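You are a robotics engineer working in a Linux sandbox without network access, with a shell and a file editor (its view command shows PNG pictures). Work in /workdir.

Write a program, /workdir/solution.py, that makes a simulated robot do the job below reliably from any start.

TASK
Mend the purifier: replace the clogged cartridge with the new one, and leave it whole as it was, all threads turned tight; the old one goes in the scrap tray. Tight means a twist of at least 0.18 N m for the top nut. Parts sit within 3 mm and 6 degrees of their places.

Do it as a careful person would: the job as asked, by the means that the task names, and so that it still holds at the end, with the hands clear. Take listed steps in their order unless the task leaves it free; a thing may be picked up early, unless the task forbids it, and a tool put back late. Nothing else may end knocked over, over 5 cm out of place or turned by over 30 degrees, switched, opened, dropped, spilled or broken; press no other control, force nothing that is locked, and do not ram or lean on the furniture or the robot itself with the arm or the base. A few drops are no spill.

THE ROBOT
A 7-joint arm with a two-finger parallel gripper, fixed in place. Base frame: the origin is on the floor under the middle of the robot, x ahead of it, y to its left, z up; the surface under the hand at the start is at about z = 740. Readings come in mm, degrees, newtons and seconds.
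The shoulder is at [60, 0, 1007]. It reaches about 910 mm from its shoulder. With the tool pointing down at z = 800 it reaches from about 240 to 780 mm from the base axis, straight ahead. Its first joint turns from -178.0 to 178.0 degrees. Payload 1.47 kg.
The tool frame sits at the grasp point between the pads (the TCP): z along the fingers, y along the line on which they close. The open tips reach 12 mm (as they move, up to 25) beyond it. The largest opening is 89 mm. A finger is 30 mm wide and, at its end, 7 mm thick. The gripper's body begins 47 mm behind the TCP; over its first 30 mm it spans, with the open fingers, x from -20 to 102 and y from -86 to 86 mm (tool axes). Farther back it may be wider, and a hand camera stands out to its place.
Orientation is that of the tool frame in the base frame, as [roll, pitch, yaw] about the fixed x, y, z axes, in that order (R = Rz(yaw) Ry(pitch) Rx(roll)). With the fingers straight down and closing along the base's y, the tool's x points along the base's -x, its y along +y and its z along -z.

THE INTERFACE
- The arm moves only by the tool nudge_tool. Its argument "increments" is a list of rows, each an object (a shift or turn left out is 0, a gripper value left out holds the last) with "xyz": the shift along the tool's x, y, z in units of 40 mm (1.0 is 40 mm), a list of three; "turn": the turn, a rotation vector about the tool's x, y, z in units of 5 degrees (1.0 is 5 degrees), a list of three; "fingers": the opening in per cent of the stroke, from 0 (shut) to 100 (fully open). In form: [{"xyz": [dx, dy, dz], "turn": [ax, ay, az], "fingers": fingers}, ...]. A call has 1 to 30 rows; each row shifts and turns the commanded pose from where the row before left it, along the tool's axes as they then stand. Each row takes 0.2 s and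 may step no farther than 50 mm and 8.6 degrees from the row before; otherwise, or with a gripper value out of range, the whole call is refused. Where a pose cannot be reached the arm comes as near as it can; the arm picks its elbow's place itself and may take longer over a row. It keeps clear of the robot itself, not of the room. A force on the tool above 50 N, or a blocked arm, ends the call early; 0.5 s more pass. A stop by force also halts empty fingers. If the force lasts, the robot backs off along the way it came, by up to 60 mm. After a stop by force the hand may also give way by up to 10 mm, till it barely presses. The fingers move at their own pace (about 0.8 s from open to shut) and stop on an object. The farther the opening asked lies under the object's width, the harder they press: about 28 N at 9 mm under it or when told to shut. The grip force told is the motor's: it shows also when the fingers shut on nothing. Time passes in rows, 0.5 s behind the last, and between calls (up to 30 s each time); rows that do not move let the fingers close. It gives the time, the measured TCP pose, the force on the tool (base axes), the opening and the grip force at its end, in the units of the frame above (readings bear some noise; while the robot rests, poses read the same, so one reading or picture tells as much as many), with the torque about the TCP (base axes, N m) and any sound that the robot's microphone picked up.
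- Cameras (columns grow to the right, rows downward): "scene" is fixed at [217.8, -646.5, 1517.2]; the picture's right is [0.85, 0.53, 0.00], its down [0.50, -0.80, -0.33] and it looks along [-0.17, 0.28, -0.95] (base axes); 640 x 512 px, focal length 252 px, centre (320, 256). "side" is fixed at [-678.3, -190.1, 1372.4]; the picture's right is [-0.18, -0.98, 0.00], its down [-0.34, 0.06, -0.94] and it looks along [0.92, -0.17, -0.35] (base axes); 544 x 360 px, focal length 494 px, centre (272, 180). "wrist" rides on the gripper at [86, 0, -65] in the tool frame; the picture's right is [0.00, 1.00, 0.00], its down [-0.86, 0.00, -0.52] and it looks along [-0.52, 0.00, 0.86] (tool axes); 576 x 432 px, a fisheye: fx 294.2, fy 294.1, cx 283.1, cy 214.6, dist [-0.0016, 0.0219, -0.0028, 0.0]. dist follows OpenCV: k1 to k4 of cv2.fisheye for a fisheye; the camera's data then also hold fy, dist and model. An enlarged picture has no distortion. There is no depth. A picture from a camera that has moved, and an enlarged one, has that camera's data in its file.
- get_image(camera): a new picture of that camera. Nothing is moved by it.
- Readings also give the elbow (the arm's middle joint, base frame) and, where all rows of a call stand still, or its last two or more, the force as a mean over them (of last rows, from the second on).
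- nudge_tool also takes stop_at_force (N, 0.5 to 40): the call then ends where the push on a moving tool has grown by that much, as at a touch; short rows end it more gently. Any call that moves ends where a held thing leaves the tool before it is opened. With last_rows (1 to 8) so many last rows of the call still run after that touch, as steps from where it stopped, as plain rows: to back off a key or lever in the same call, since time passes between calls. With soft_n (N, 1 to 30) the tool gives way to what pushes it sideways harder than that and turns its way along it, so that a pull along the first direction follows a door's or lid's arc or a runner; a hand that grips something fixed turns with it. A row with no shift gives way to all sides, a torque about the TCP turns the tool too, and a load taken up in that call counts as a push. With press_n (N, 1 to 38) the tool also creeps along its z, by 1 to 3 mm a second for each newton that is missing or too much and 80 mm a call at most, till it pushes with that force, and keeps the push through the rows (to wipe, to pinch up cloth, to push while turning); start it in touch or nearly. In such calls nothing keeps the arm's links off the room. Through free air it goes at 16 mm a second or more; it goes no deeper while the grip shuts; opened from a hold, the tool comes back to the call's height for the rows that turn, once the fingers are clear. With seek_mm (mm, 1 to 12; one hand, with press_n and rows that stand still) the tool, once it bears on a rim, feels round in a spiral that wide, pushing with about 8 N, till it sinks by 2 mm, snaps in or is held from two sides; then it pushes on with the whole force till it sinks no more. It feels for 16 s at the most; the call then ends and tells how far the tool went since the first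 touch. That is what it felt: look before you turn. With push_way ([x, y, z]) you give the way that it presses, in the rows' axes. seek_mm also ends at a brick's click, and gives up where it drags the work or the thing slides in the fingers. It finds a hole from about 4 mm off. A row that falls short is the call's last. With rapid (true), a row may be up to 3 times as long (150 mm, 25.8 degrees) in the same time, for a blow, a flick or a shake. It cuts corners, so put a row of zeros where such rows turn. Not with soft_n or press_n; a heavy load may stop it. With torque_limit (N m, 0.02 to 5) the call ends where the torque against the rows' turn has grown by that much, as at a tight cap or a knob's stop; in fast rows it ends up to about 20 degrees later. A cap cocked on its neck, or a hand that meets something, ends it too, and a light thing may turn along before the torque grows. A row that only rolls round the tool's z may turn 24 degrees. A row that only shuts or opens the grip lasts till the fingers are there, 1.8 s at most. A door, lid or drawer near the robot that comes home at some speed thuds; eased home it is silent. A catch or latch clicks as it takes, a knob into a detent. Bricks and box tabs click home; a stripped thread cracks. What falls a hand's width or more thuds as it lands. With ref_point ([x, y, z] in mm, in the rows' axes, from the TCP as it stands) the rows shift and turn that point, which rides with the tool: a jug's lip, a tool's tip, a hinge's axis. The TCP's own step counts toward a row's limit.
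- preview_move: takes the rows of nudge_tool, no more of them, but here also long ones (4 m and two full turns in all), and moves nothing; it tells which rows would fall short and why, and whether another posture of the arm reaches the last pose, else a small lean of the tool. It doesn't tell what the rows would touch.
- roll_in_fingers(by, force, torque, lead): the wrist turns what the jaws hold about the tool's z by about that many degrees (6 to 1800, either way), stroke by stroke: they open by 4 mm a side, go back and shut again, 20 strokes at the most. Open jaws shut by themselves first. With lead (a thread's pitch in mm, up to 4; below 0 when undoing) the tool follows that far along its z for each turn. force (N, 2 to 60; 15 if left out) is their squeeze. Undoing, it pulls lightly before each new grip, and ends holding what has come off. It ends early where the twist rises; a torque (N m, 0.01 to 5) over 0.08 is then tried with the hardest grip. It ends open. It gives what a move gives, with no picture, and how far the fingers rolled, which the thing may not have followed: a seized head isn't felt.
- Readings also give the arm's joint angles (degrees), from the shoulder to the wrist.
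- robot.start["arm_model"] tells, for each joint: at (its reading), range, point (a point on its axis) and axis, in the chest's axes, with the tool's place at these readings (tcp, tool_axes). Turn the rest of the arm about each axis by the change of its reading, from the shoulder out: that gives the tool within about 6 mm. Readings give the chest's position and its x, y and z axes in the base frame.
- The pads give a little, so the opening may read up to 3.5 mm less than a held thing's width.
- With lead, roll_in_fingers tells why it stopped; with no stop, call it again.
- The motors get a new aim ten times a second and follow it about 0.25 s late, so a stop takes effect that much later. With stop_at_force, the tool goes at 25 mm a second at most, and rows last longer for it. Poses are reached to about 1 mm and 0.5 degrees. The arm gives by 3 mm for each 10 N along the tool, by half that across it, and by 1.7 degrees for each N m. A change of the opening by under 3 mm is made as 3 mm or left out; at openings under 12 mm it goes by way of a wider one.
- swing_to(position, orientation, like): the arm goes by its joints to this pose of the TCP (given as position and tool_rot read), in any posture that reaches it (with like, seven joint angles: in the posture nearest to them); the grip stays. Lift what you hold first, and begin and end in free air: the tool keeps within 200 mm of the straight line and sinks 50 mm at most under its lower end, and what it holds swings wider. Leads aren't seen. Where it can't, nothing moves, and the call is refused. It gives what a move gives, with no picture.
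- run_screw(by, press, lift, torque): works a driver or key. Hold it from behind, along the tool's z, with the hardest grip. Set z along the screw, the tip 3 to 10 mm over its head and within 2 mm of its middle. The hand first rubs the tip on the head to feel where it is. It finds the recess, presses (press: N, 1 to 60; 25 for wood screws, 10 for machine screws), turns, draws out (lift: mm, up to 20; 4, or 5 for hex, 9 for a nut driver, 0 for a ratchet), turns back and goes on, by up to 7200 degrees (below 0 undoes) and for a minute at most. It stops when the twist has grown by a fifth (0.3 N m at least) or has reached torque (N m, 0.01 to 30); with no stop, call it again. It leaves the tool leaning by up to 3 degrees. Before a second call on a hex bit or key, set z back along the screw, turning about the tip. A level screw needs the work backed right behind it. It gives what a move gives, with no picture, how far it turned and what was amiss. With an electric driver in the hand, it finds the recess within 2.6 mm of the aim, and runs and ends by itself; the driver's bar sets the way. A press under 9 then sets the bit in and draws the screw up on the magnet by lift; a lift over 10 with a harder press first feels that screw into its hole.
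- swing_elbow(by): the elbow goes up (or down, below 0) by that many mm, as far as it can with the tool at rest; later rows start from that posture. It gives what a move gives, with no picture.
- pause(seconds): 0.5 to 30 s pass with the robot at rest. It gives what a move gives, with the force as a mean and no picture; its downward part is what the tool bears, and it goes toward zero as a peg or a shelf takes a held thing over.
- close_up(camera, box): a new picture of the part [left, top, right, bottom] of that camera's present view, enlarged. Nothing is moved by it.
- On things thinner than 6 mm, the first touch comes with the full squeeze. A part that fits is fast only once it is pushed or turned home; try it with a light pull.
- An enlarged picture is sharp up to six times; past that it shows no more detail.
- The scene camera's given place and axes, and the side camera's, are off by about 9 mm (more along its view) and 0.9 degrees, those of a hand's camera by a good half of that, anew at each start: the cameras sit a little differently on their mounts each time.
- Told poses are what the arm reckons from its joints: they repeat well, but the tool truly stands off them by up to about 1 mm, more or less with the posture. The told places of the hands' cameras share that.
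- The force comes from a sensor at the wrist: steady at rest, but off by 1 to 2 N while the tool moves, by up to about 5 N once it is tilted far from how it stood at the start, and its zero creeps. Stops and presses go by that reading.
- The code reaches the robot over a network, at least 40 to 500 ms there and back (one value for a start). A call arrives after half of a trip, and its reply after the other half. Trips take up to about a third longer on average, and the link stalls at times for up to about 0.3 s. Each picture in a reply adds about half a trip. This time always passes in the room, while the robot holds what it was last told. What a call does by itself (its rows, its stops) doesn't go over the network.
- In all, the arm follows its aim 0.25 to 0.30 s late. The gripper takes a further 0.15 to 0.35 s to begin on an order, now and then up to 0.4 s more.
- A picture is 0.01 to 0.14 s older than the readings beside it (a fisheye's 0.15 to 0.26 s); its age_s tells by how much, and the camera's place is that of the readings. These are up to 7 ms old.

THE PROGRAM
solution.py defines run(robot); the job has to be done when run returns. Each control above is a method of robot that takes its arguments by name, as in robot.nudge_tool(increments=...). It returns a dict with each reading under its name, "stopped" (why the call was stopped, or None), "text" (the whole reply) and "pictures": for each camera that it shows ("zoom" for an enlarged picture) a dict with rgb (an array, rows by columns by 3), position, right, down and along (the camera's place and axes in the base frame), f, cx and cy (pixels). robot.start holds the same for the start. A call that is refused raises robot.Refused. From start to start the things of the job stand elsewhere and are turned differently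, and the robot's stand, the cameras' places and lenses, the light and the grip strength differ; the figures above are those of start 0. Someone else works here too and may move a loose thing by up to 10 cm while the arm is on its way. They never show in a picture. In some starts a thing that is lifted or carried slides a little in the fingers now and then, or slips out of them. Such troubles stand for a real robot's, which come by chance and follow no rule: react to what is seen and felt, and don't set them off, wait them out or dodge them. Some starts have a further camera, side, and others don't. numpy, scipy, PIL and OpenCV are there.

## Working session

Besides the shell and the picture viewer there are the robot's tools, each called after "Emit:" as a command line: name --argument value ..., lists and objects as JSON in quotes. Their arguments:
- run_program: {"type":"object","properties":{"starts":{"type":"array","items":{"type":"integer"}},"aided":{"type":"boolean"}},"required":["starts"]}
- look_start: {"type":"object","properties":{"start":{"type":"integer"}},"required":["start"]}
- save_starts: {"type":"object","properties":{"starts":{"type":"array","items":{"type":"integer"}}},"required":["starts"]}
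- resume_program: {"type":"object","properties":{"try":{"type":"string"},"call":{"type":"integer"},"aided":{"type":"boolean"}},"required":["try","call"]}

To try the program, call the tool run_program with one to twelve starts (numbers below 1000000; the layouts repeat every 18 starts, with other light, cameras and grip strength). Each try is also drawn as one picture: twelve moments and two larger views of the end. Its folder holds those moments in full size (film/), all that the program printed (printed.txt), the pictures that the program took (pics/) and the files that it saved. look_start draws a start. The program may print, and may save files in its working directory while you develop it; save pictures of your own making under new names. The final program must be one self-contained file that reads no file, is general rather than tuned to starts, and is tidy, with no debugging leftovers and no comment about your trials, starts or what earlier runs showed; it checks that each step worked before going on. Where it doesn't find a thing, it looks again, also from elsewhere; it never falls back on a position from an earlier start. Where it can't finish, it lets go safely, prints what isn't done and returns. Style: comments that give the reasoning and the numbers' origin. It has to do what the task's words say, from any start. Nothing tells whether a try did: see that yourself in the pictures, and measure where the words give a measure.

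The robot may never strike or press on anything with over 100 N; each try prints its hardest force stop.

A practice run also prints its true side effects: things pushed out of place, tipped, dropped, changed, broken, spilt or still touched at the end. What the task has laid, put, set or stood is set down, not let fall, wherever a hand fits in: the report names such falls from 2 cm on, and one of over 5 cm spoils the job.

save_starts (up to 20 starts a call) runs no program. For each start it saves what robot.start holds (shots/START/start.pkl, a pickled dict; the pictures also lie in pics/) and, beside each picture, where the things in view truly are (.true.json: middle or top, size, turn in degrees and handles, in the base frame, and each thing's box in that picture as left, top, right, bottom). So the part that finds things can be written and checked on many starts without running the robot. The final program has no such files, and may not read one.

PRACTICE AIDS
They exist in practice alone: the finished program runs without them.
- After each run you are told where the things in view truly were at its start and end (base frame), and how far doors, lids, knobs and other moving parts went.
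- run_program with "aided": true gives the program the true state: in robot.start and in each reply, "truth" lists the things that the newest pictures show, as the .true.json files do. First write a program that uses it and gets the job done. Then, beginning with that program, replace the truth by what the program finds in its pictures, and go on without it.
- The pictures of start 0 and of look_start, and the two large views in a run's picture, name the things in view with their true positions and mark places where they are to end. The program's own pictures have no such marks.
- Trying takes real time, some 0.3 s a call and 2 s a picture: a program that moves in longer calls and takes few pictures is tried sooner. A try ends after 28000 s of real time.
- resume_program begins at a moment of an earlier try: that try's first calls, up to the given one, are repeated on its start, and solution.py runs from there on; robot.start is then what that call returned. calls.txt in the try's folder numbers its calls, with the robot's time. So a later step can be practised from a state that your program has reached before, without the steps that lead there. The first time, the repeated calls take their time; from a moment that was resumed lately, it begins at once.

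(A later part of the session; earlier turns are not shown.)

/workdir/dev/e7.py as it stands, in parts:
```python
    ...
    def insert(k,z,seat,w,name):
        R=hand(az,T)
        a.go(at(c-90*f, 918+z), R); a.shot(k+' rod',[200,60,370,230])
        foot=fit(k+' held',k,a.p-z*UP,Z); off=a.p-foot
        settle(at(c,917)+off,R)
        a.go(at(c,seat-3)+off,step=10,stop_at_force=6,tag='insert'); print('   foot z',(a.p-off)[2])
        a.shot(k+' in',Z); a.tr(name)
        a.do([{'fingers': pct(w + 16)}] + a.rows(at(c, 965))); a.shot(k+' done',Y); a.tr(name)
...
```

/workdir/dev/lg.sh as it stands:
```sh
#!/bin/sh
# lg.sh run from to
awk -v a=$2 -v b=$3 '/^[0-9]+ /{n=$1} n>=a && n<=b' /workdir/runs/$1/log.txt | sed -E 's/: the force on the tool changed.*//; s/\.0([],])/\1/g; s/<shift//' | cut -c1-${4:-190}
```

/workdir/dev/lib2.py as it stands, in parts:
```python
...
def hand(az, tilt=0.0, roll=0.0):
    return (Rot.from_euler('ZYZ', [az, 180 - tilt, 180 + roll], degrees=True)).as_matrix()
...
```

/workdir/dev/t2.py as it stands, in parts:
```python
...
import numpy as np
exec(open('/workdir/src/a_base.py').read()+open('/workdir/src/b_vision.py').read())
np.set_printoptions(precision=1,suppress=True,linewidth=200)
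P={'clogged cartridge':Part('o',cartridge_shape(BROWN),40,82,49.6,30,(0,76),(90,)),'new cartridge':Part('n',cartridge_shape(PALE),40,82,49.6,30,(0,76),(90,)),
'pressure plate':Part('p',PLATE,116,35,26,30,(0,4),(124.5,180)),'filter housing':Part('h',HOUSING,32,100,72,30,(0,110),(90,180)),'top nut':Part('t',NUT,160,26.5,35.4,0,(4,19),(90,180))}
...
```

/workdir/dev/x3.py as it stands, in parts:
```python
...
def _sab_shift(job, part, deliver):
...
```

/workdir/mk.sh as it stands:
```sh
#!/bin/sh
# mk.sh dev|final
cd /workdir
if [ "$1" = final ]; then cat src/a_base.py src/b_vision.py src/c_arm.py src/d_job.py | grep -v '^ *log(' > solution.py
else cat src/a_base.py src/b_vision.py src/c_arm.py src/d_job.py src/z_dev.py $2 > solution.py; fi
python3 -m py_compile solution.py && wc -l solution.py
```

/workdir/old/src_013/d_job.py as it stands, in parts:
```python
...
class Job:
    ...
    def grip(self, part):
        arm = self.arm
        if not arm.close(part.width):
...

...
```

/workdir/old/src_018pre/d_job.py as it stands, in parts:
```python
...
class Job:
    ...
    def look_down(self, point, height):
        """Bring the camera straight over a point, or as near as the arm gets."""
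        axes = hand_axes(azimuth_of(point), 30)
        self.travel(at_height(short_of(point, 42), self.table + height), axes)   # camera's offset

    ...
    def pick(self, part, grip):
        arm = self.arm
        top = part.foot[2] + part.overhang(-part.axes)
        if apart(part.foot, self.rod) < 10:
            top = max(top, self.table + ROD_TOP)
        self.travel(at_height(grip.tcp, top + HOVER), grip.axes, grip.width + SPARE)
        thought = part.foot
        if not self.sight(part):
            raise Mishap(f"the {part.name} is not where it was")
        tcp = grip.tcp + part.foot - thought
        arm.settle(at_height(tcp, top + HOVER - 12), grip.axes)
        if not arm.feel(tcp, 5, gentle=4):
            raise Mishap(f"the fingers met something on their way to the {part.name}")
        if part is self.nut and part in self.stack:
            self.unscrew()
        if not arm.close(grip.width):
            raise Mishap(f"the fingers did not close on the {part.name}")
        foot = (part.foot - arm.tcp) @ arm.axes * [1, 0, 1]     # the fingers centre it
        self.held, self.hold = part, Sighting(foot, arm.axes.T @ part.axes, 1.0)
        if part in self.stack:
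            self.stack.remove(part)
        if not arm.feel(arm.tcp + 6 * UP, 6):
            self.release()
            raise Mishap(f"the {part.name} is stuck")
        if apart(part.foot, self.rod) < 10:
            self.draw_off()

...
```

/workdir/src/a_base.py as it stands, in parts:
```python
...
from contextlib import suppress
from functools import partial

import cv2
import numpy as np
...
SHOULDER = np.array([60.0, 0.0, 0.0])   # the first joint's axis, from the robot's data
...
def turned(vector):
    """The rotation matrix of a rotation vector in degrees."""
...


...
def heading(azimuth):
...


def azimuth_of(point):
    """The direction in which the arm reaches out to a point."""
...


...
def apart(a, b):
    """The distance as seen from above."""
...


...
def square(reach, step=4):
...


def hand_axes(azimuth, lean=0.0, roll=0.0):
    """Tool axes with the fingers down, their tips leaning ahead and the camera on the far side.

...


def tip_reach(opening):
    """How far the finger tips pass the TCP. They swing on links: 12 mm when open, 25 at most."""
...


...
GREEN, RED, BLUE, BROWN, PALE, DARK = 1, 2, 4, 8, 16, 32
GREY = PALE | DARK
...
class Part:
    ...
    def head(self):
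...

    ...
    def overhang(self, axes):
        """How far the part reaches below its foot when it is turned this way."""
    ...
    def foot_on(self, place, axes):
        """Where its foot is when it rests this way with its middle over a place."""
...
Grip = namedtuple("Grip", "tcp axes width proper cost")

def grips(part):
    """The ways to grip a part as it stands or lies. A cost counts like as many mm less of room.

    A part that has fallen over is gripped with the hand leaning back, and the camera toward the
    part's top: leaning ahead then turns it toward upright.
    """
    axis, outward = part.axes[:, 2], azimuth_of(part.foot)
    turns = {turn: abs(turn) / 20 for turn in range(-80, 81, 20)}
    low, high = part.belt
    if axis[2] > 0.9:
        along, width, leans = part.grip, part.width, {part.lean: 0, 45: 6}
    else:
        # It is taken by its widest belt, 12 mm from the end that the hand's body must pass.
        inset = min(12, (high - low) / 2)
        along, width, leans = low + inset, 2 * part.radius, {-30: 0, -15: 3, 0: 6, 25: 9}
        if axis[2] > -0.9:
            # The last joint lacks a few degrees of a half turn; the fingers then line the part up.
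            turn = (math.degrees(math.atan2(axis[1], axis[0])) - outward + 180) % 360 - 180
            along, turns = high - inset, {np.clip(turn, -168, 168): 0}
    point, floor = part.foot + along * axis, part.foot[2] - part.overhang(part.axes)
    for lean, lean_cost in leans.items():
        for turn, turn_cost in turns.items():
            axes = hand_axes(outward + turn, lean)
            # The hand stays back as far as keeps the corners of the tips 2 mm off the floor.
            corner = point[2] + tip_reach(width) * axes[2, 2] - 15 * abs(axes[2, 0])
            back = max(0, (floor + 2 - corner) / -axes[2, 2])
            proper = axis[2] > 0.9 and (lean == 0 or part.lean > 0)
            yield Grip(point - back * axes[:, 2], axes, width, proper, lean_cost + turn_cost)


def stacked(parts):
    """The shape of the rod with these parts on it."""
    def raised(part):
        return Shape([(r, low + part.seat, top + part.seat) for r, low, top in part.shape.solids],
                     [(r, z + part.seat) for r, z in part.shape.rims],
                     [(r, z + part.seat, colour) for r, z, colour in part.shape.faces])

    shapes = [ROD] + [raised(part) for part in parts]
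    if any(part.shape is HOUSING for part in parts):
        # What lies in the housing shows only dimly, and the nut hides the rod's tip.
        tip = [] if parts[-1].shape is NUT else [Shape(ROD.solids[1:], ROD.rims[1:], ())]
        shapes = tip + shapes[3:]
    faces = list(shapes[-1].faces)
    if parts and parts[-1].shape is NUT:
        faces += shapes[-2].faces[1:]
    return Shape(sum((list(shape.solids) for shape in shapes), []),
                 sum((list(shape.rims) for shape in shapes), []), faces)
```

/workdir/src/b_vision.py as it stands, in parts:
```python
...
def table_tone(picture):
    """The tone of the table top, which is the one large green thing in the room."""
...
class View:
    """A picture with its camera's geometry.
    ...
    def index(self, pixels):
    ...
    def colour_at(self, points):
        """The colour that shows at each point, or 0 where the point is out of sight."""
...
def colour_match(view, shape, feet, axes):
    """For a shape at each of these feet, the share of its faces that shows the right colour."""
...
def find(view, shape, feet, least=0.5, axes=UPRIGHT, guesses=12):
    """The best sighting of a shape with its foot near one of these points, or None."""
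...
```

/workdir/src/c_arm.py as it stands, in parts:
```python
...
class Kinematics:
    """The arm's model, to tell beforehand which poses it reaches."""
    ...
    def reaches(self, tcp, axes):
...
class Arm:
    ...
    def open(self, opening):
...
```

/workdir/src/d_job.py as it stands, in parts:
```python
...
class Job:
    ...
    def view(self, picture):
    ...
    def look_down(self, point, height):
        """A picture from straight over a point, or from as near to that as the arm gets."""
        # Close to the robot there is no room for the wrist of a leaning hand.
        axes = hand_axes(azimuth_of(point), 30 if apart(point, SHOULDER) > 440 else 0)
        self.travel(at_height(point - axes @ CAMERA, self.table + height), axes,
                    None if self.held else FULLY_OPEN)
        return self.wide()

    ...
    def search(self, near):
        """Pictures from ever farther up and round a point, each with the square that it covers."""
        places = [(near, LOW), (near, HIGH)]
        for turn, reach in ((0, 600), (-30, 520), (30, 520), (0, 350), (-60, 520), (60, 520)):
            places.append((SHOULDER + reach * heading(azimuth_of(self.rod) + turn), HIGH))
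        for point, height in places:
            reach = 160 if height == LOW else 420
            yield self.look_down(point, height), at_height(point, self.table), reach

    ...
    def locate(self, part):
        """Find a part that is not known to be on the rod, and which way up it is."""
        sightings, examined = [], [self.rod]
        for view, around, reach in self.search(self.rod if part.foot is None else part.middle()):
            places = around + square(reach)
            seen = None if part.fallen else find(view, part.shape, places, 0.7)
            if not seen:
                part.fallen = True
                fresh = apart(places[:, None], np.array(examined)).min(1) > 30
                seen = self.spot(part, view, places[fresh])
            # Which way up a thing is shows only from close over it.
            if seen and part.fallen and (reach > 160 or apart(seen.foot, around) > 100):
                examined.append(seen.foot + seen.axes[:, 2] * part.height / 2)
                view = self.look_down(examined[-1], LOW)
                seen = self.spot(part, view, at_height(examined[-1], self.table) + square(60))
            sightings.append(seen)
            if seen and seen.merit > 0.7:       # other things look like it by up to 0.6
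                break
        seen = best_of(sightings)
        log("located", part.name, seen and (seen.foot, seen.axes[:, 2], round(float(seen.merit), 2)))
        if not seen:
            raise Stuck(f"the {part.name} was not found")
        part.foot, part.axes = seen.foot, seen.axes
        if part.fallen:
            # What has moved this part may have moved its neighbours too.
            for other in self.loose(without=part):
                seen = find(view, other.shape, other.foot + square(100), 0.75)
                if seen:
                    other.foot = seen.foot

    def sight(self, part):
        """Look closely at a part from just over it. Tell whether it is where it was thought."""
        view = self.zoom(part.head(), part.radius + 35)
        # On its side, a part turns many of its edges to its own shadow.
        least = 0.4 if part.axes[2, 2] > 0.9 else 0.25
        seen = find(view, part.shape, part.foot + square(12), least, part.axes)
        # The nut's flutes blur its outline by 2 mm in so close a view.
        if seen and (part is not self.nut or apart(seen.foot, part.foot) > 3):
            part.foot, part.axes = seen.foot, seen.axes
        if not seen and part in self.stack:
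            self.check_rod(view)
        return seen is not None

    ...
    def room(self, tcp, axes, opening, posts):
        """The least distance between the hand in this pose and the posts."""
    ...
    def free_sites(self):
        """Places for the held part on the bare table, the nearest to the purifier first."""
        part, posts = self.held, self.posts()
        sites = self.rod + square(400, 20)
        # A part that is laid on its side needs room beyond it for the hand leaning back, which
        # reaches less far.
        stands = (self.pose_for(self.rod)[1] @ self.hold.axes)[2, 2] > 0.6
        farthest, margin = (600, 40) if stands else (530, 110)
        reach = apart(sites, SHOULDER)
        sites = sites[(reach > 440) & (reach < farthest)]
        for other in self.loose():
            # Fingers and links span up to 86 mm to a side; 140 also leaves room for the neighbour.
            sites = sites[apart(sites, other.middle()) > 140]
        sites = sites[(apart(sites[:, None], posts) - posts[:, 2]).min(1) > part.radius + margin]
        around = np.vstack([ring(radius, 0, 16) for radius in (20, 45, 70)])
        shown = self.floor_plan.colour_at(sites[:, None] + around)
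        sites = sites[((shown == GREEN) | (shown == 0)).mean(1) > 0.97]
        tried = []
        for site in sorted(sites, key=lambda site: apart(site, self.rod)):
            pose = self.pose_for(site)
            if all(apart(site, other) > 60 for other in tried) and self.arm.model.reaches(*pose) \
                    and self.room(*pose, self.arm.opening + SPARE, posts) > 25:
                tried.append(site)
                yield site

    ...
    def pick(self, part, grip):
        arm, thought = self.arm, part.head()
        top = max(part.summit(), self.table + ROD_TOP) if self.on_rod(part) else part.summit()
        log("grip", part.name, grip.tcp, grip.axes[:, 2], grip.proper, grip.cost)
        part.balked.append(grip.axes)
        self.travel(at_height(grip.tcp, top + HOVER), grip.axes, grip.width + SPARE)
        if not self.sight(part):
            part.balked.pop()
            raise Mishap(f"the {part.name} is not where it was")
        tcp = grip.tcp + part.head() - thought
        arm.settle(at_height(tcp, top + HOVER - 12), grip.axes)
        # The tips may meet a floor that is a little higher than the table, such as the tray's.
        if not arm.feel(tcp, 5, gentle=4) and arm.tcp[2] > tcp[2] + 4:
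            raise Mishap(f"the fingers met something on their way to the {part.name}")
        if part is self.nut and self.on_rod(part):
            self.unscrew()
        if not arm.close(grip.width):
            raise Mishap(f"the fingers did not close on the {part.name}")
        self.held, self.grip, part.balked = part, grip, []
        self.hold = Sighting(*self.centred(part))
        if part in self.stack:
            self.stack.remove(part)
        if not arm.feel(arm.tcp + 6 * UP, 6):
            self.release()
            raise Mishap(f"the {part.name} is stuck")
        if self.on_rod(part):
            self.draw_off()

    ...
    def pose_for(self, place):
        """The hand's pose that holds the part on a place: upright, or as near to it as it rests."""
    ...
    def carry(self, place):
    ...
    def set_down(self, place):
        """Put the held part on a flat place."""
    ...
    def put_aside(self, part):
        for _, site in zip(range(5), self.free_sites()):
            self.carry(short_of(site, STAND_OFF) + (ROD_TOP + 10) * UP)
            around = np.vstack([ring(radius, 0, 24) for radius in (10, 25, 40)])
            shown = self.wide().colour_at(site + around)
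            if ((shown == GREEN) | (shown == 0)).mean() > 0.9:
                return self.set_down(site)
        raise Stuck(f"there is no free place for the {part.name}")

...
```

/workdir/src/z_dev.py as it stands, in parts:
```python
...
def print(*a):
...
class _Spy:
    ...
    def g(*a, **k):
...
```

View /tmp/o.png

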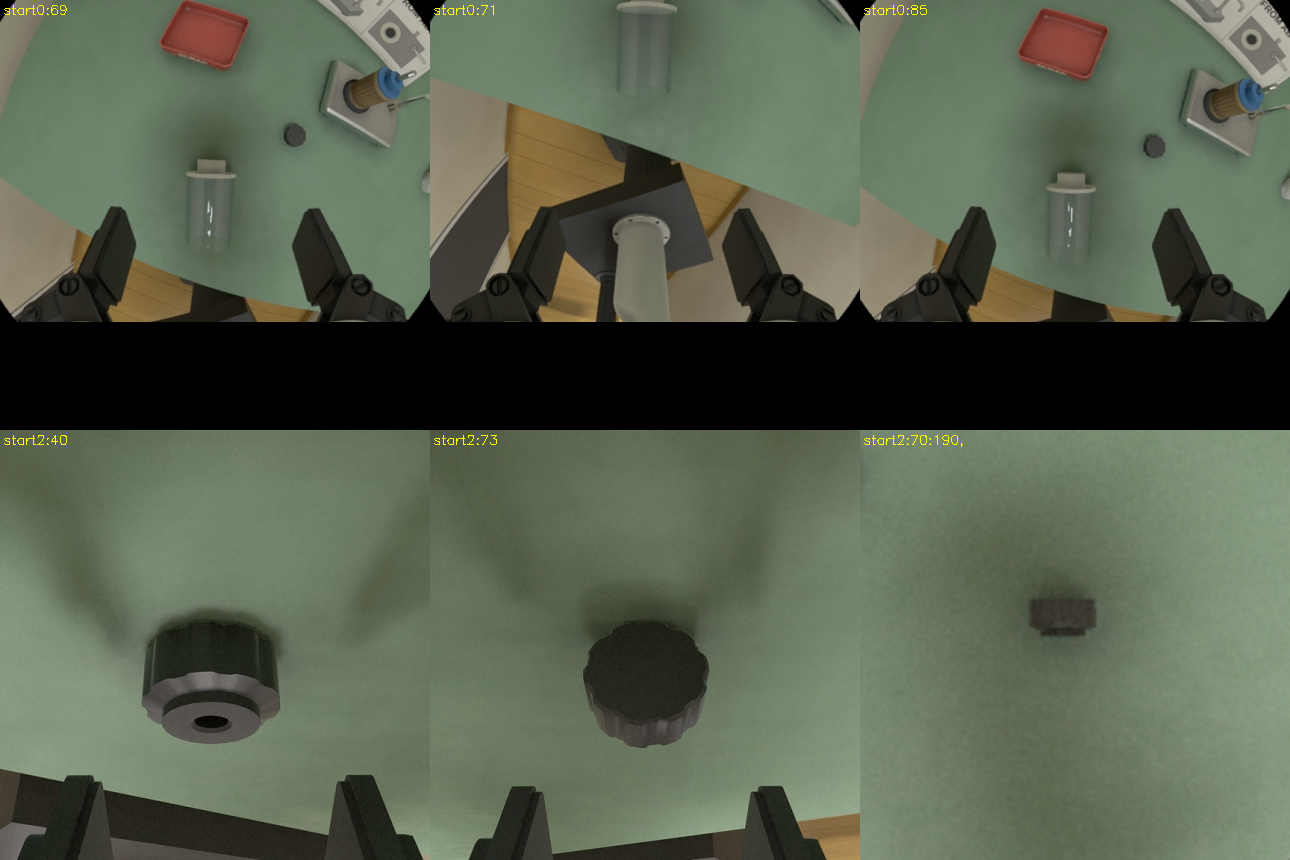

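```bash
cd /workdir && python3 - <<'EOF'
def sub(s,old,new):
    assert s.count(old)==1,old
    return s.replace(old,new)
d=open('src/d_job.py').read()
d=sub(d,'''        # Close to the robot there is no room for the wrist of a leaning hand.
        axes = hand_axes(azimuth_of(point), 30 if apart(point, SHOULDER) > 440 else 0)
''','''        axes = hand_axes(azimuth_of(point), 30)
''')
d=sub(d,"(0, 350), ","(0, 430), ")
d=sub(d,"self.table) + square(60))","self.table) + square(100))")
d=sub(d,'''        # On its side, a part turns many of its edges to its own shadow.
        least = 0.4 if part.axes[2, 2] > 0.9 else 0.25
        seen = find(view, part.shape, part.foot + square(12), least, part.axes)
        # The nut's flutes blur its outline by 2 mm in so close a view.
        if seen and (part is not self.nut or apart(seen.foot, part.foot) > 3):
            part.foot, part.axes = seen.foot, seen.axes
''','''        if part.axes[2, 2] < 0.9:
            # The hand that leans back sees it too much aslant to place it any better.
            return colour_match(view, part.shape, part.foot[None], part.axes)[0] > 0.7
        seen = find(view, part.shape, part.foot + square(12), 0.4)
        # The nut's flutes blur its outline by 2 mm in so close a view.
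        if seen and (part is not self.nut or apart(seen.foot, part.foot) > 3):
            part.foot = seen.foot
''')
d=sub(d,'''        # A part that is laid on its side needs room beyond it for the hand leaning back, which
        # reaches less far.
        stands = (self.pose_for(self.rod)[1] @ self.hold.axes)[2, 2] > 0.6
        farthest, margin = (600, 40) if stands else (530, 110)
        reach = apart(sites, SHOULDER)
        sites = sites[(reach > 440) & (reach < farthest)]
''','''        # The arm reaches this belt at every lean; a steep lean needs room for the wrist before
        # it, and a part on its side needs room beyond it for the hand that leans back.
        nearest, farthest = (470, 600) if self.grip.proper else (490, 570)
        margin = 40 if (self.pose_for(self.rod)[1] @ self.hold.axes)[2, 2] > 0.6 else 110
        reach = apart(sites, SHOULDER)
        sites = sites[(reach > nearest) & (reach < farthest)]
''')
d=sub(d,'''        for _, site in zip(range(5), self.free_sites()):
            self.carry(''','''        for _, site in zip(range(5), self.free_sites()):
            if not self.grip.proper:        # the part then blocks the view of the site
                return self.set_down(site)
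            self.carry(''')
d=sub(d,"        arm, thought = self.arm, part.head()\n","        arm, thought = self.arm, part.foot\n")
d=sub(d,"tcp = grip.tcp + part.head() - thought","tcp = grip.tcp + part.foot - thought")
open('src/d_job.py','w').write(d)
EOF
./mk.sh dev dev/x3.py
```

```text
1455 solution.py
```

Emit:
run_program --starts '[0,1,2,3]' --aided true

```text
start 0: the program ran to its end; ended at 477 s after 129 calls; force stops 0; side effects: none; picture: runs/019_start0/film.png
truly, at the start (base frame, mm): new cartridge middle [208.0, -639.0, 778.0], turned 14.0 degrees; pressure plate middle [465.0, -465.0, 866.0], turned -135.0 degrees; filter housing middle [465.0, -465.0, 836.0], turned -135.0 degrees; top nut middle [465.0, -465.0, 910.0], turned -135.0 degrees; clogged cartridge middle [465.0, -465.0, 818.0], turned -135.0 degrees; scrap tray top [670.0, -260.0, 744.0], turned -135.0 degrees
truly, at the end (base frame, mm): new cartridge middle [208.0, -639.0, 778.0], turned 14.0 degrees; pressure plate middle [465.0, -465.0, 866.0], turned -135.0 degrees; filter housing middle [465.0, -465.0, 836.0], turned -135.0 degrees; top nut middle [471.0, -236.0, 758.0], turned 87.0 degrees; clogged cartridge middle [465.0, -465.0, 818.0], turned -135.0 degrees; scrap tray top [670.0, -260.0, 744.0], turned -135.0 degrees; scrap tray middle [670.0, -260.0, 752.0], turned -135.0 degrees; purifier base middle [437.0, -508.0, 825.0], turned -135.0 degrees
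[28] top nut: dropped on purpose
[39] top nut: the top nut is not where it was
[50] top nut: the top nut is not where it was
[61] top nut: the top nut is not where it was
[72] top nut: the top nut is not where it was
[83] top nut: the top nut is not where it was
[94] top nut: the top nut is not where it was
[105] top nut: the top nut is not where it was
[116] top nut: the top nut is not where it was
[127] top nut: the top nut is not where it was
[129] Stopped: the top nut could not be moved. Not done: take off the top nut, take off the housing, take off the pressure plate, put the clogged cartridge in the scrap tray, fit the new cartridge, fit the pressure plate, fit the housing, fit the top nut, check the result.
calls 129, real 592 s

start 1: the program ran to its end; ended at 593 s after 173 calls; force stops 0; side effects: none; picture: runs/019_start1/film.png
truly, at the start (base frame, mm): new cartridge middle [231.0, -473.0, 778.0], turned 99.0 degrees; pressure plate middle [394.0, -607.0, 866.0], turned -135.0 degrees; filter housing middle [394.0, -607.0, 836.0], turned -135.0 degrees; top nut middle [394.0, -607.0, 910.0], turned -135.0 degrees; clogged cartridge middle [394.0, -607.0, 818.0], turned -135.0 degrees; scrap tray top [600.0, -402.0, 744.0], turned -135.0 degrees
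truly, at the end (base frame, mm): new cartridge middle [231.0, -473.0, 778.0], turned 99.0 degrees; pressure plate middle [434.0, -308.0, 750.0], turned 91.0 degrees; filter housing middle [134.0, -587.0, 804.0], turned 13.0 degrees; top nut middle [394.0, -447.0, 750.0], turned 129.0 degrees; clogged cartridge middle [763.0, -316.0, 765.0], turned 123.0 degrees; scrap tray top [600.0, -402.0, 744.0], turned -135.0 degrees; scrap tray middle [600.0, -402.0, 752.0], turned -135.0 degrees
[28] top nut: dropped on purpose
[65] housing: dropped on purpose
[123] pressure plate: dropped on purpose
[163] clogged cartridge: dropped on purpose
[173] Stopped: the clogged cartridge is out of reach. Not done: put the clogged cartridge in the scrap tray, fit the new cartridge, fit the pressure plate, fit the housing, fit the top nut, check the result.
calls 173, real 840 s

start 2: the program ran to its end; ended at 426 s after 96 calls; force stops 0; side effects: none; picture: runs/019_start2/film.png
truly, at the start (base frame, mm): new cartridge middle [673.0, -275.0, 778.0], turned -101.0 degrees; pressure plate middle [658.0, -50.0, 866.0], turned -90.0 degrees; filter housing middle [658.0, -50.0, 836.0], turned -90.0 degrees; top nut middle [658.0, -50.0, 910.0], turned -90.0 degrees; clogged cartridge middle [658.0, -50.0, 818.0], turned -90.0 degrees; scrap tray top [658.0, 240.0, 744.0], turned -90.0 degrees; purifier base middle [668.0, -100.0, 825.0], turned -90.0 degrees
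truly, at the end (base frame, mm): new cartridge middle [673.0, -275.0, 778.0], turned -101.0 degrees; pressure plate middle [658.0, -50.0, 866.0], turned -90.0 degrees; filter housing middle [658.0, -50.0, 836.0], turned -90.0 degrees; top nut middle [408.0, -195.0, 750.0], turned -50.0 degrees; clogged cartridge middle [658.0, -50.0, 818.0], turned -90.0 degrees; scrap tray top [658.0, 240.0, 744.0], turned -90.0 degrees; purifier base middle [668.0, -100.0, 825.0], turned -90.0 degrees
[29] top nut: dropped on purpose
[38] top nut: the top nut is not where it was
[45] top nut: the top nut is not where it was
[52] top nut: the top nut is not where it was
[59] top nut: the top nut is not where it was
[66] top nut: the top nut is not where it was
[73] top nut: the top nut is not where it was
[80] top nut: the top nut is not where it was
[87] top nut: the top nut is not where it was
[94] top nut: the top nut is not where it was
[96] Stopped: the top nut could not be moved. Not done: take off the top nut, take off the housing, take off the pressure plate, put the clogged cartridge in the scrap tray, fit the new cartridge, fit the pressure plate, fit the housing, fit the top nut, check the result.
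calls 96, real 584 s

start 3: the program ran to its end; ended at 449 s after 99 calls; force stops 0; side effects: none; picture: runs/019_start3/film.png
truly, at the start (base frame, mm): new cartridge middle [507.0, -514.0, 778.0], turned -133.0 degrees; pressure plate middle [607.0, -324.0, 866.0], turned -135.0 degrees; filter housing middle [607.0, -324.0, 836.0], turned -135.0 degrees; top nut middle [607.0, -324.0, 910.0], turned -135.0 degrees; clogged cartridge middle [607.0, -324.0, 818.0], turned -135.0 degrees; scrap tray top [812.0, -119.0, 744.0], turned -135.0 degrees
truly, at the end (base frame, mm): new cartridge middle [507.0, -514.0, 778.0], turned -133.0 degrees; pressure plate middle [607.0, -324.0, 866.0], turned -135.0 degrees; filter housing middle [607.0, -324.0, 836.0], turned -135.0 degrees; top nut middle [384.0, -535.0, 750.0], turned 103.0 degrees; clogged cartridge middle [607.0, -324.0, 818.0], turned -135.0 degrees; scrap tray top [812.0, -119.0, 744.0], turned -135.0 degrees; purifier base middle [578.0, -367.0, 825.0], turned -135.0 degrees
[29] top nut: dropped on purpose
[38] top nut: the top nut is not where it was
[45] top nut: the top nut is not where it was
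[52] top nut: the top nut is not where it was
[59] top nut: the top nut is not where it was
[66] top nut: the top nut is not where it was
[73] top nut: the top nut is not where it was
[80] top nut: the top nut is not where it was
[90] top nut: the top nut is not where it was
[97] top nut: the top nut is not where it was
[99] Stopped: the top nut could not be moved. Not done: take off the top nut, take off the housing, take off the pressure plate, put the clogged cartridge in the scrap tray, fit the new cartridge, fit the pressure plate, fit the housing, fit the top nut, check the result.
calls 99, real 614 s
```

```bash
cd /workdir && cat > dev/lq.sh <<'EOF'
#!/bin/sh
/workdir/dev/lg.sh $1 $2 $3 ${4:-170} | grep -vE "^[0-9]+ t=[0-9.]+ (move|swing|open)<|find None|get_image|close_up" | sed -E 's/array//g; s/<_sab_shift.* p=/ p=/'
EOF
chmod +x dev/lq.sh; dev/lq.sh 019_start0 28 39; dev/lq.sh 019_start2 29 38; dev/lq.sh 019_start1 65 173; cat > /tmp/q.py <<'EOF'
import sys,re; sys.path.insert(0,'/workdir/dev')
from t2 import *
from PIL import Image
tiles=[]
for run,n in (('019_start0',39),('019_start2',38),('019_start3',38)):
    s,c=pickle.load(open(f'/workdir/runs/{run}/calls.pkl','rb')); pic=c[n-1][2]['pictures']['zoom']
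    tone=table_tone(s['pictures']['wrist']); v=View(pic,tone); v.colour_at(np.zeros((1,3)))
    pal=np.zeros((64,3),np.uint8); pal[GREEN]=(0,140,0); pal[RED]=(220,0,0); pal[BLUE]=(0,0,255); pal[BROWN]=(150,90,0); pal[PALE]=255; pal[DARK]=0; pal[GREY]=128
    tiles.append(np.vstack([cv2.resize(x,(400,400)) for x in (pic['rgb'],pal[v.classes])]))
Image.fromarray(np.hstack(tiles)).save('/tmp/o.png')
EOF
python3 /tmp/q.py
```

```text
!! top nut: dropped on purpose
30 t=242.0 roll<travel<straighten<take p=[465.6, -244.5, 993.7] F=[-0.4, 0.2, -0.4] w=88.7   
  find [ 465.4 -464.8  738.8] 0.78
  find_any_way_up [ 480.5 -236.4  756.2] axis [-1, 0.05, 0] 0.95 n62
  located top nut (([ 480.5, -236.4,  756.2]), ([-1. ,  0.1,  0. ]), 0.95)
  grip top nut [ 461.4 -235.4  769.4] [ 0.5 -0.  -0.9] False 0
36 t=255.0 roll<travel<pick<take p=[430.1, -223.5, 998.2] F=[-0.6, 0.3, -0.4] w=88.7   
38 t=263.9 feel<travel<pick<take p=[462.2, -234.9, 818.8] F=[-0.4, 0.4, -0.2] w=50.8   
!! top nut: the top nut is not where it was
!! top nut: dropped on purpose
  find [659.1 -51.5 739.7] 0.72
  find_any_way_up [ 408.9 -196.1  759.3] axis [0, -0, -1] 0.92 n112
  located top nut (([ 408.9, -196.1,  759.3]), ([ 0., -0., -1.]), 0.92)
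  find [ 673.5 -276.7  739.7] 0.97
  grip top nut [ 420.2 -202.5  770.3] [-0.4  0.2 -0.9] False 0.00
37 t=267.5 feel<travel<pick<take p=[420, -201.9, 804] F=[0, 0, 0.5] w=50.9   
!! top nut: the top nut is not where it was
!! housing: dropped on purpose
  find [ 394.2 -607.2  739. ] 0.78
  find_any_way_up [ 160.8 -605.9  775. ] axis [-0.71, 0.71, 0] 0.86 n146
  find [ 394.2 -607.2  739. ] 0.80
  find_any_way_up [ 160.8 -605.6  775. ] axis [-0.71, 0.71, 0] 0.81 n144
  located housing (([ 160.8, -605.6,  775. ]), ([-0.7,  0.7,  0. ]), 0.81)
  find [ 394.1 -448.   739. ] 0.96
  grip housing [  91.4 -536.4  775. ] [ 0.4 -0.4 -0.9] False 0
72 t=353.1 feel<travel<pick<take p=[91.7, -535.7, 856] F=[-0.3, -0.5, -0.9] w=87.9   
75 t=359.1 feel<pick<take p=[91.8, -537.1, 775.2] F=[-0.6, -0.2, -0.5] w=87.9   
76 t=361.2 close<pick<take p=[91.6, -537, 775.3] F=[-0.5, -0.1, -0.1] w=71.3   
77 t=363.3 feel<pick<take p=[92.2, -536.5, 780.5] F=[-0.6, -0.2, -2.1] w=71.3   
80 t=377.5 feel<travel<carry<set_down<put_aside p=[116.1, -567.1, 909.2] F=[-0.8, -0.5, -1.7] w=71.3    OOR
81 t=382.9 feel<lower<set_down<put_aside<take p=[116, -566.7, 837] F=[-1.1, 0.2, -0.9] w=71.3 stopped in row 15
  gap housing 0.37
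  find [ 116.  -567.1  739. ] 0.97
86 t=390.1 roll<travel<straighten<take p=[115.8, -566.7, 949.1] F=[-0.7, 0.3, -0.7] w=87.6   
  find [ 116.4 -567.4  739. ] 0.99
  located housing (([ 116.4, -567.4,  739. ]), ([0., 0., 1.]), 0.99)
  grip housing [ 116.4 -567.4  839. ] [ 0.  -0.5 -0.9] True 0.00
93 t=405.2 feel<travel<pick<take p=[117, -567.3, 912.3] F=[-0.5, 0, -0.8] w=87.6   
  find [ 115.7 -567.3  739. ] 0.91
96 t=411.5 feel<pick<take p=[115.4, -567.3, 838.5] F=[-0.5, 0.3, -0.7] w=87.6   
97 t=413.6 close<pick<take p=[115.7, -567.1, 838.7] F=[-0.4, 0.5, -0.8] w=71.6   
98 t=415.7 feel<pick<take p=[115.2, -568, 844.8] F=[-0.6, 0.3, -2.1] w=71.6   
103 t=430.1 feel<travel<carry<set_down<put_aside p=[133.4, -587.3, 873.8] F=[-0.7, 0.2, -1.8] w=71.6   
104 t=434.1 feel<lower<set_down<put_aside<f p=[133.7, -587.8, 838.8] F=[-0.8, 0.7, -0.5] w=71.6 stopped in row 15
  gap housing 0.10
  find [ 133.4 -587.7  739. ] 0.93
  grip pressure plate [ 394.2 -607.4  890. ] [ 0.2 -0.4 -0.9] True 0.00
  find [ 394.2 -607.6  855. ] 0.76
112 t=447.4 feel<pick<take p=[393.9, -608.3, 889.3] F=[-0.1, 0, -0.7] w=42.3   
113 t=449.3 close<pick<take p=[394, -608.3, 889.4] F=[-0.1, 0.1, -0.7] w=25.2   
114 t=451.4 feel<pick<take p=[394.3, -608.1, 894.9] F=[-0.6, 0.1, -0.7] w=25.2   
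  hold pressure plate: same d=[-0.7  0.5  0.5] tip=0.0 m=0.94 | moved d=[-0.9  0.5  0.5] tip=-0.5 m=0.93
  SABOTAGE pressure plate [ 494.2 -287.4  739. ] turn -152 lean -50 roll 0
118 t=457.5 roll<travel<f p=[394.5, -608.4, 961.1] F=[-0.8, -0.1, -1] w=25.2   
!! pressure plate: dropped on purpose
125 t=474.3 roll<travel<straighten<take p=[494, -288, 993.4] F=[0, 0, -0.2] w=87.9   
  find [ 393.6 -608.5  739. ] 0.81
  find_any_way_up [ 422.4 -282.4  739. ] axis [0, 0, 1] 0.85 n142
  located pressure plate (([ 422.4, -282.4,  739. ]), ([0., 0., 1.]), 0.85)
  find [ 229.2 -474.6  739. ] 0.92
  find [ 394.1 -448.8  739. ] 0.94
  grip pressure plate [ 422.4 -282.4  774. ] [ 0.4 -0.3 -0.9] True 0.00
132 t=495.8 feel<travel<pick<take p=[421.9, -282.4, 804.4] F=[-0.3, -0.2, -0.2] w=42.0   
  find [ 422.6 -282.2  739. ] 0.89
135 t=500.3 feel<pick<take p=[422.9, -282, 774.4] F=[-0.2, 0, -0.5] w=42.0   
136 t=502.3 close<pick<take p=[423, -282, 773.4] F=[-0.1, 0.2, -0.5] w=25.5   
137 t=504.5 feel<pick<take p=[422.9, -281.7, 779.9] F=[-0.3, 0.2, -0.5] w=25.5   
142 t=518.9 feel<travel<carry<set_down<put_aside p=[434.3, -307.2, 808.5] F=[-0.3, 0.1, -0.5] w=25.5   
143 t=522.9 feel<lower<set_down<put_aside<f p=[434.3, -307.3, 773.3] F=[-0.4, 0.6, 0.3] w=25.5 stopped in row 14
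  gap pressure plate -0.25
  find [ 433.3 -308.2  739. ] 0.90
  grip clogged cartridge [ 394.2 -607.4  861. ] [ 0.2 -0.4 -0.9] True 0.00
  find [ 394.1 -607.6  779. ] 0.80
151 t=537.6 feel<pick<take p=[394.5, -607.4, 860.6] F=[-0.4, 0.3, -0.5] w=65.5   
152 t=539.5 close<pick<take p=[394.5, -607.5, 860.9] F=[-0.5, 0.3, -0.5] w=49.3   
153 t=541.6 feel<pick<take p=[394.8, -607, 866.3] F=[-0.6, 0.5, -1.6] w=49.3   
  hold clogged cartridge: same d=[ 0.4  0.7 -0.3] tip=0.0 m=0.88 | moved d=[-0.3  0.7 -0.5] tip=-0.5 m=0.93
  SABOTAGE clogged cartridge [ 574.2 -247.4  739. ] turn -32 lean 95 roll 90
159 t=557.6 roll<f p=[576.1, -246.2, 864.5] F=[-1.7, 0.3, -1.3] w=49.3    OOR
162 t=563.8 roll<f p=[573.7, -247.2, 1004.1] F=[-1.2, 0, -0.4] w=88.4   
!! clogged cartridge: dropped on purpose
  find [ 395.  -606.4  739. ] 0.51
  find_any_way_up None
  find [ 394.4 -607.2  739. ] 0.63
  find_any_way_up [ 795.3 -296.7  763.9] axis [-0.83, -0.55, 0] 0.86 n140
  find_any_way_up [ 731.8 -337.8  763.9] axis [0.84, 0.55, 0] 0.99 n84
  located clogged cartridge (([ 731.8, -337.8,  763.9]), ([0.8, 0.5, 0. ]), 0.99)
!! Stopped: the clogged cartridge is out of reach. Not done: put the clogged cartridge in the scrap tray, fit the new cartridge, fit the pressure plate, fit the housing, 
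```

View /tmp/o.png

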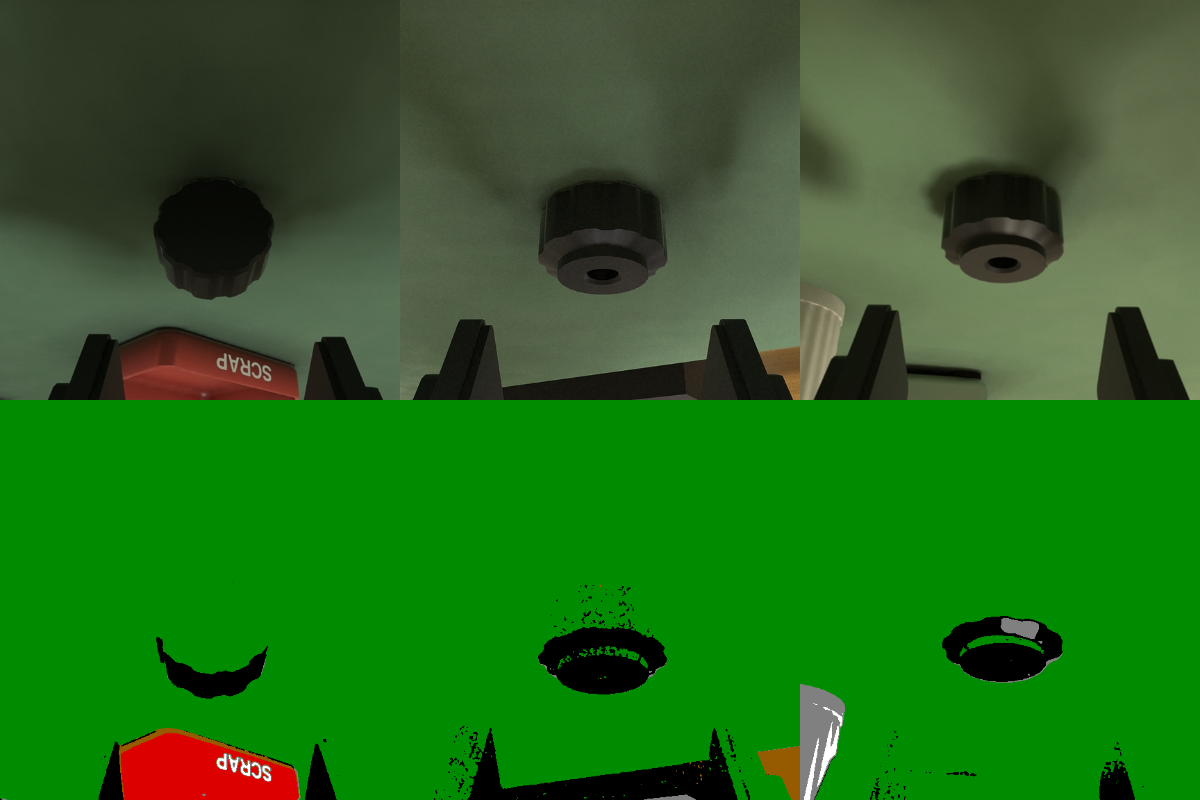

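```bash
cd /workdir && python3 - <<'EOF'
def sub(s,old,new):
    assert s.count(old)==1,old
    return s.replace(old,new)
d=open('src/d_job.py').read()
d=sub(d,'''        if part.axes[2, 2] < 0.9:
            # The hand that leans back sees it too much aslant to place it any better.
            return colour_match(view, part.shape, part.foot[None], part.axes)[0] > 0.7
''','')
d=sub(d,'''        if not self.sight(part):
            part.balked.pop()
''','''        # A hand that leans back to a fallen part sees only its shaded side; the grip will tell.
        if part.axes[2, 2] > 0.9 and not self.sight(part):
            part.balked.pop()
''')
open('src/d_job.py','w').write(d)
a=open('src/a_base.py').read()
old=a[a.index('def grips(part)'):a.index('def stacked')]
new='''def grips(part):
    """The ways to grip a part as it stands or lies. A cost counts like as many mm less of room.

    A part that has fallen over is gripped with the hand leaning back, and the camera toward the
    part's top: leaning ahead then turns it toward upright. The other leans reach farther.
    """
    axis, outward = part.axes[:, 2], azimuth_of(part.foot)
    upright, lying = axis[2] > 0.9, abs(axis[2]) < 0.9
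    leans = {part.lean: 0, 45: 6} if upright else {-30: 0, -15: 3, 0: 6, 25: 9, 45: 12}
    turns = {turn: abs(turn) / 20 for turn in range(-80, 81, 20)}
    if lying:
        # The last joint lacks a few degrees of a half turn; the fingers then line the part up.
        turn = (math.degrees(math.atan2(axis[1], axis[0])) - outward + 180) % 360 - 180
        turns = {np.clip(turn, -168, 168): 0}
    floor, (low, high) = part.foot[2] - part.overhang(part.axes), part.belt
    for lean, turn in product(leans, turns):
        along, width = part.grip, part.width
        if not upright:
            # It is taken by its widest belt, 12 mm from the end that the hand's body must pass.
            inset = min(12, (high - low) / 2)
            along, width = high - inset if lying and lean <= 0 else low + inset, 2 * part.radius
        point, axes = part.foot + along * axis, hand_axes(outward + turn, lean)
        # The hand stays back as far as keeps the corners of the tips 2 mm off the floor.
        corner = point[2] + tip_reach(width) * axes[2, 2] - 15 * abs(axes[2, 0])
        back = max(0, (floor + 2 - corner) / -axes[2, 2])
        proper = upright and (lean == 0 or part.lean > 0)
        yield Grip(point - back * axes[:, 2], axes, width, proper, leans[lean] + turns[turn])


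'''
a=a.replace(old,new).replace("from functools import partial\n","from functools import partial\nfrom itertools import product\n")
open('src/a_base.py','w').write(a)
EOF
cat > /tmp/q.py <<'EOF'
import sys; sys.path.insert(0,'/workdir/dev')
from t2 import *
exec(open('/workdir/src/c_arm.py').read())
s,c=pickle.load(open('/workdir/runs/019_start1/calls.pkl','rb')); M=Kinematics(s); print(M.limits.tolist())
part=P['clogged cartridge']
for t in (0,30,60,90,120,150,180):
    row=[]
    for r in (300,350,450,550,600,650,700,725,750,775,800,850):
        part.axes=turned(90*heading(t+90)); part.foot=part.foot_on(np.array([60+r,0,740.]),part.axes)
        ok=[g.cost for g in grips(part) if M.reaches(g.tcp,g.axes)]
        row.append(min(ok) if ok else '-')
    print(t,row)
EOF
python3 /tmp/q.py
```

```text
[[-175.0, 175.0], [-116.0, 118.0], [-175.0, 175.0], [-3.0, 181.0], [-175.0, 175.0], [-95.0, 178.0], [-200.0, 200.0]]
0 [0, 0, 0, 0, 3, 6, 9, 9, 9, 9, 9, 12]
30 [0, 0, 0, 0, 3, 6, 6, 9, 9, 9, 9, 12]
60 [0, 0, 0, 0, 0, 3, 6, 9, 9, 9, '-', '-']
90 [0, 0, 0, 0, 0, 0, 0, '-', '-', '-', '-', '-']
120 [0, 0, 0, 0, 0, 0, 0, 0, 0, 0, '-', '-']
150 [6, 0, 0, 0, 0, 0, 0, 0, 0, 0, 0, '-']
180 [9, 3, 0, 0, 0, 0, 0, 0, 0, 0, 0, 0]
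```

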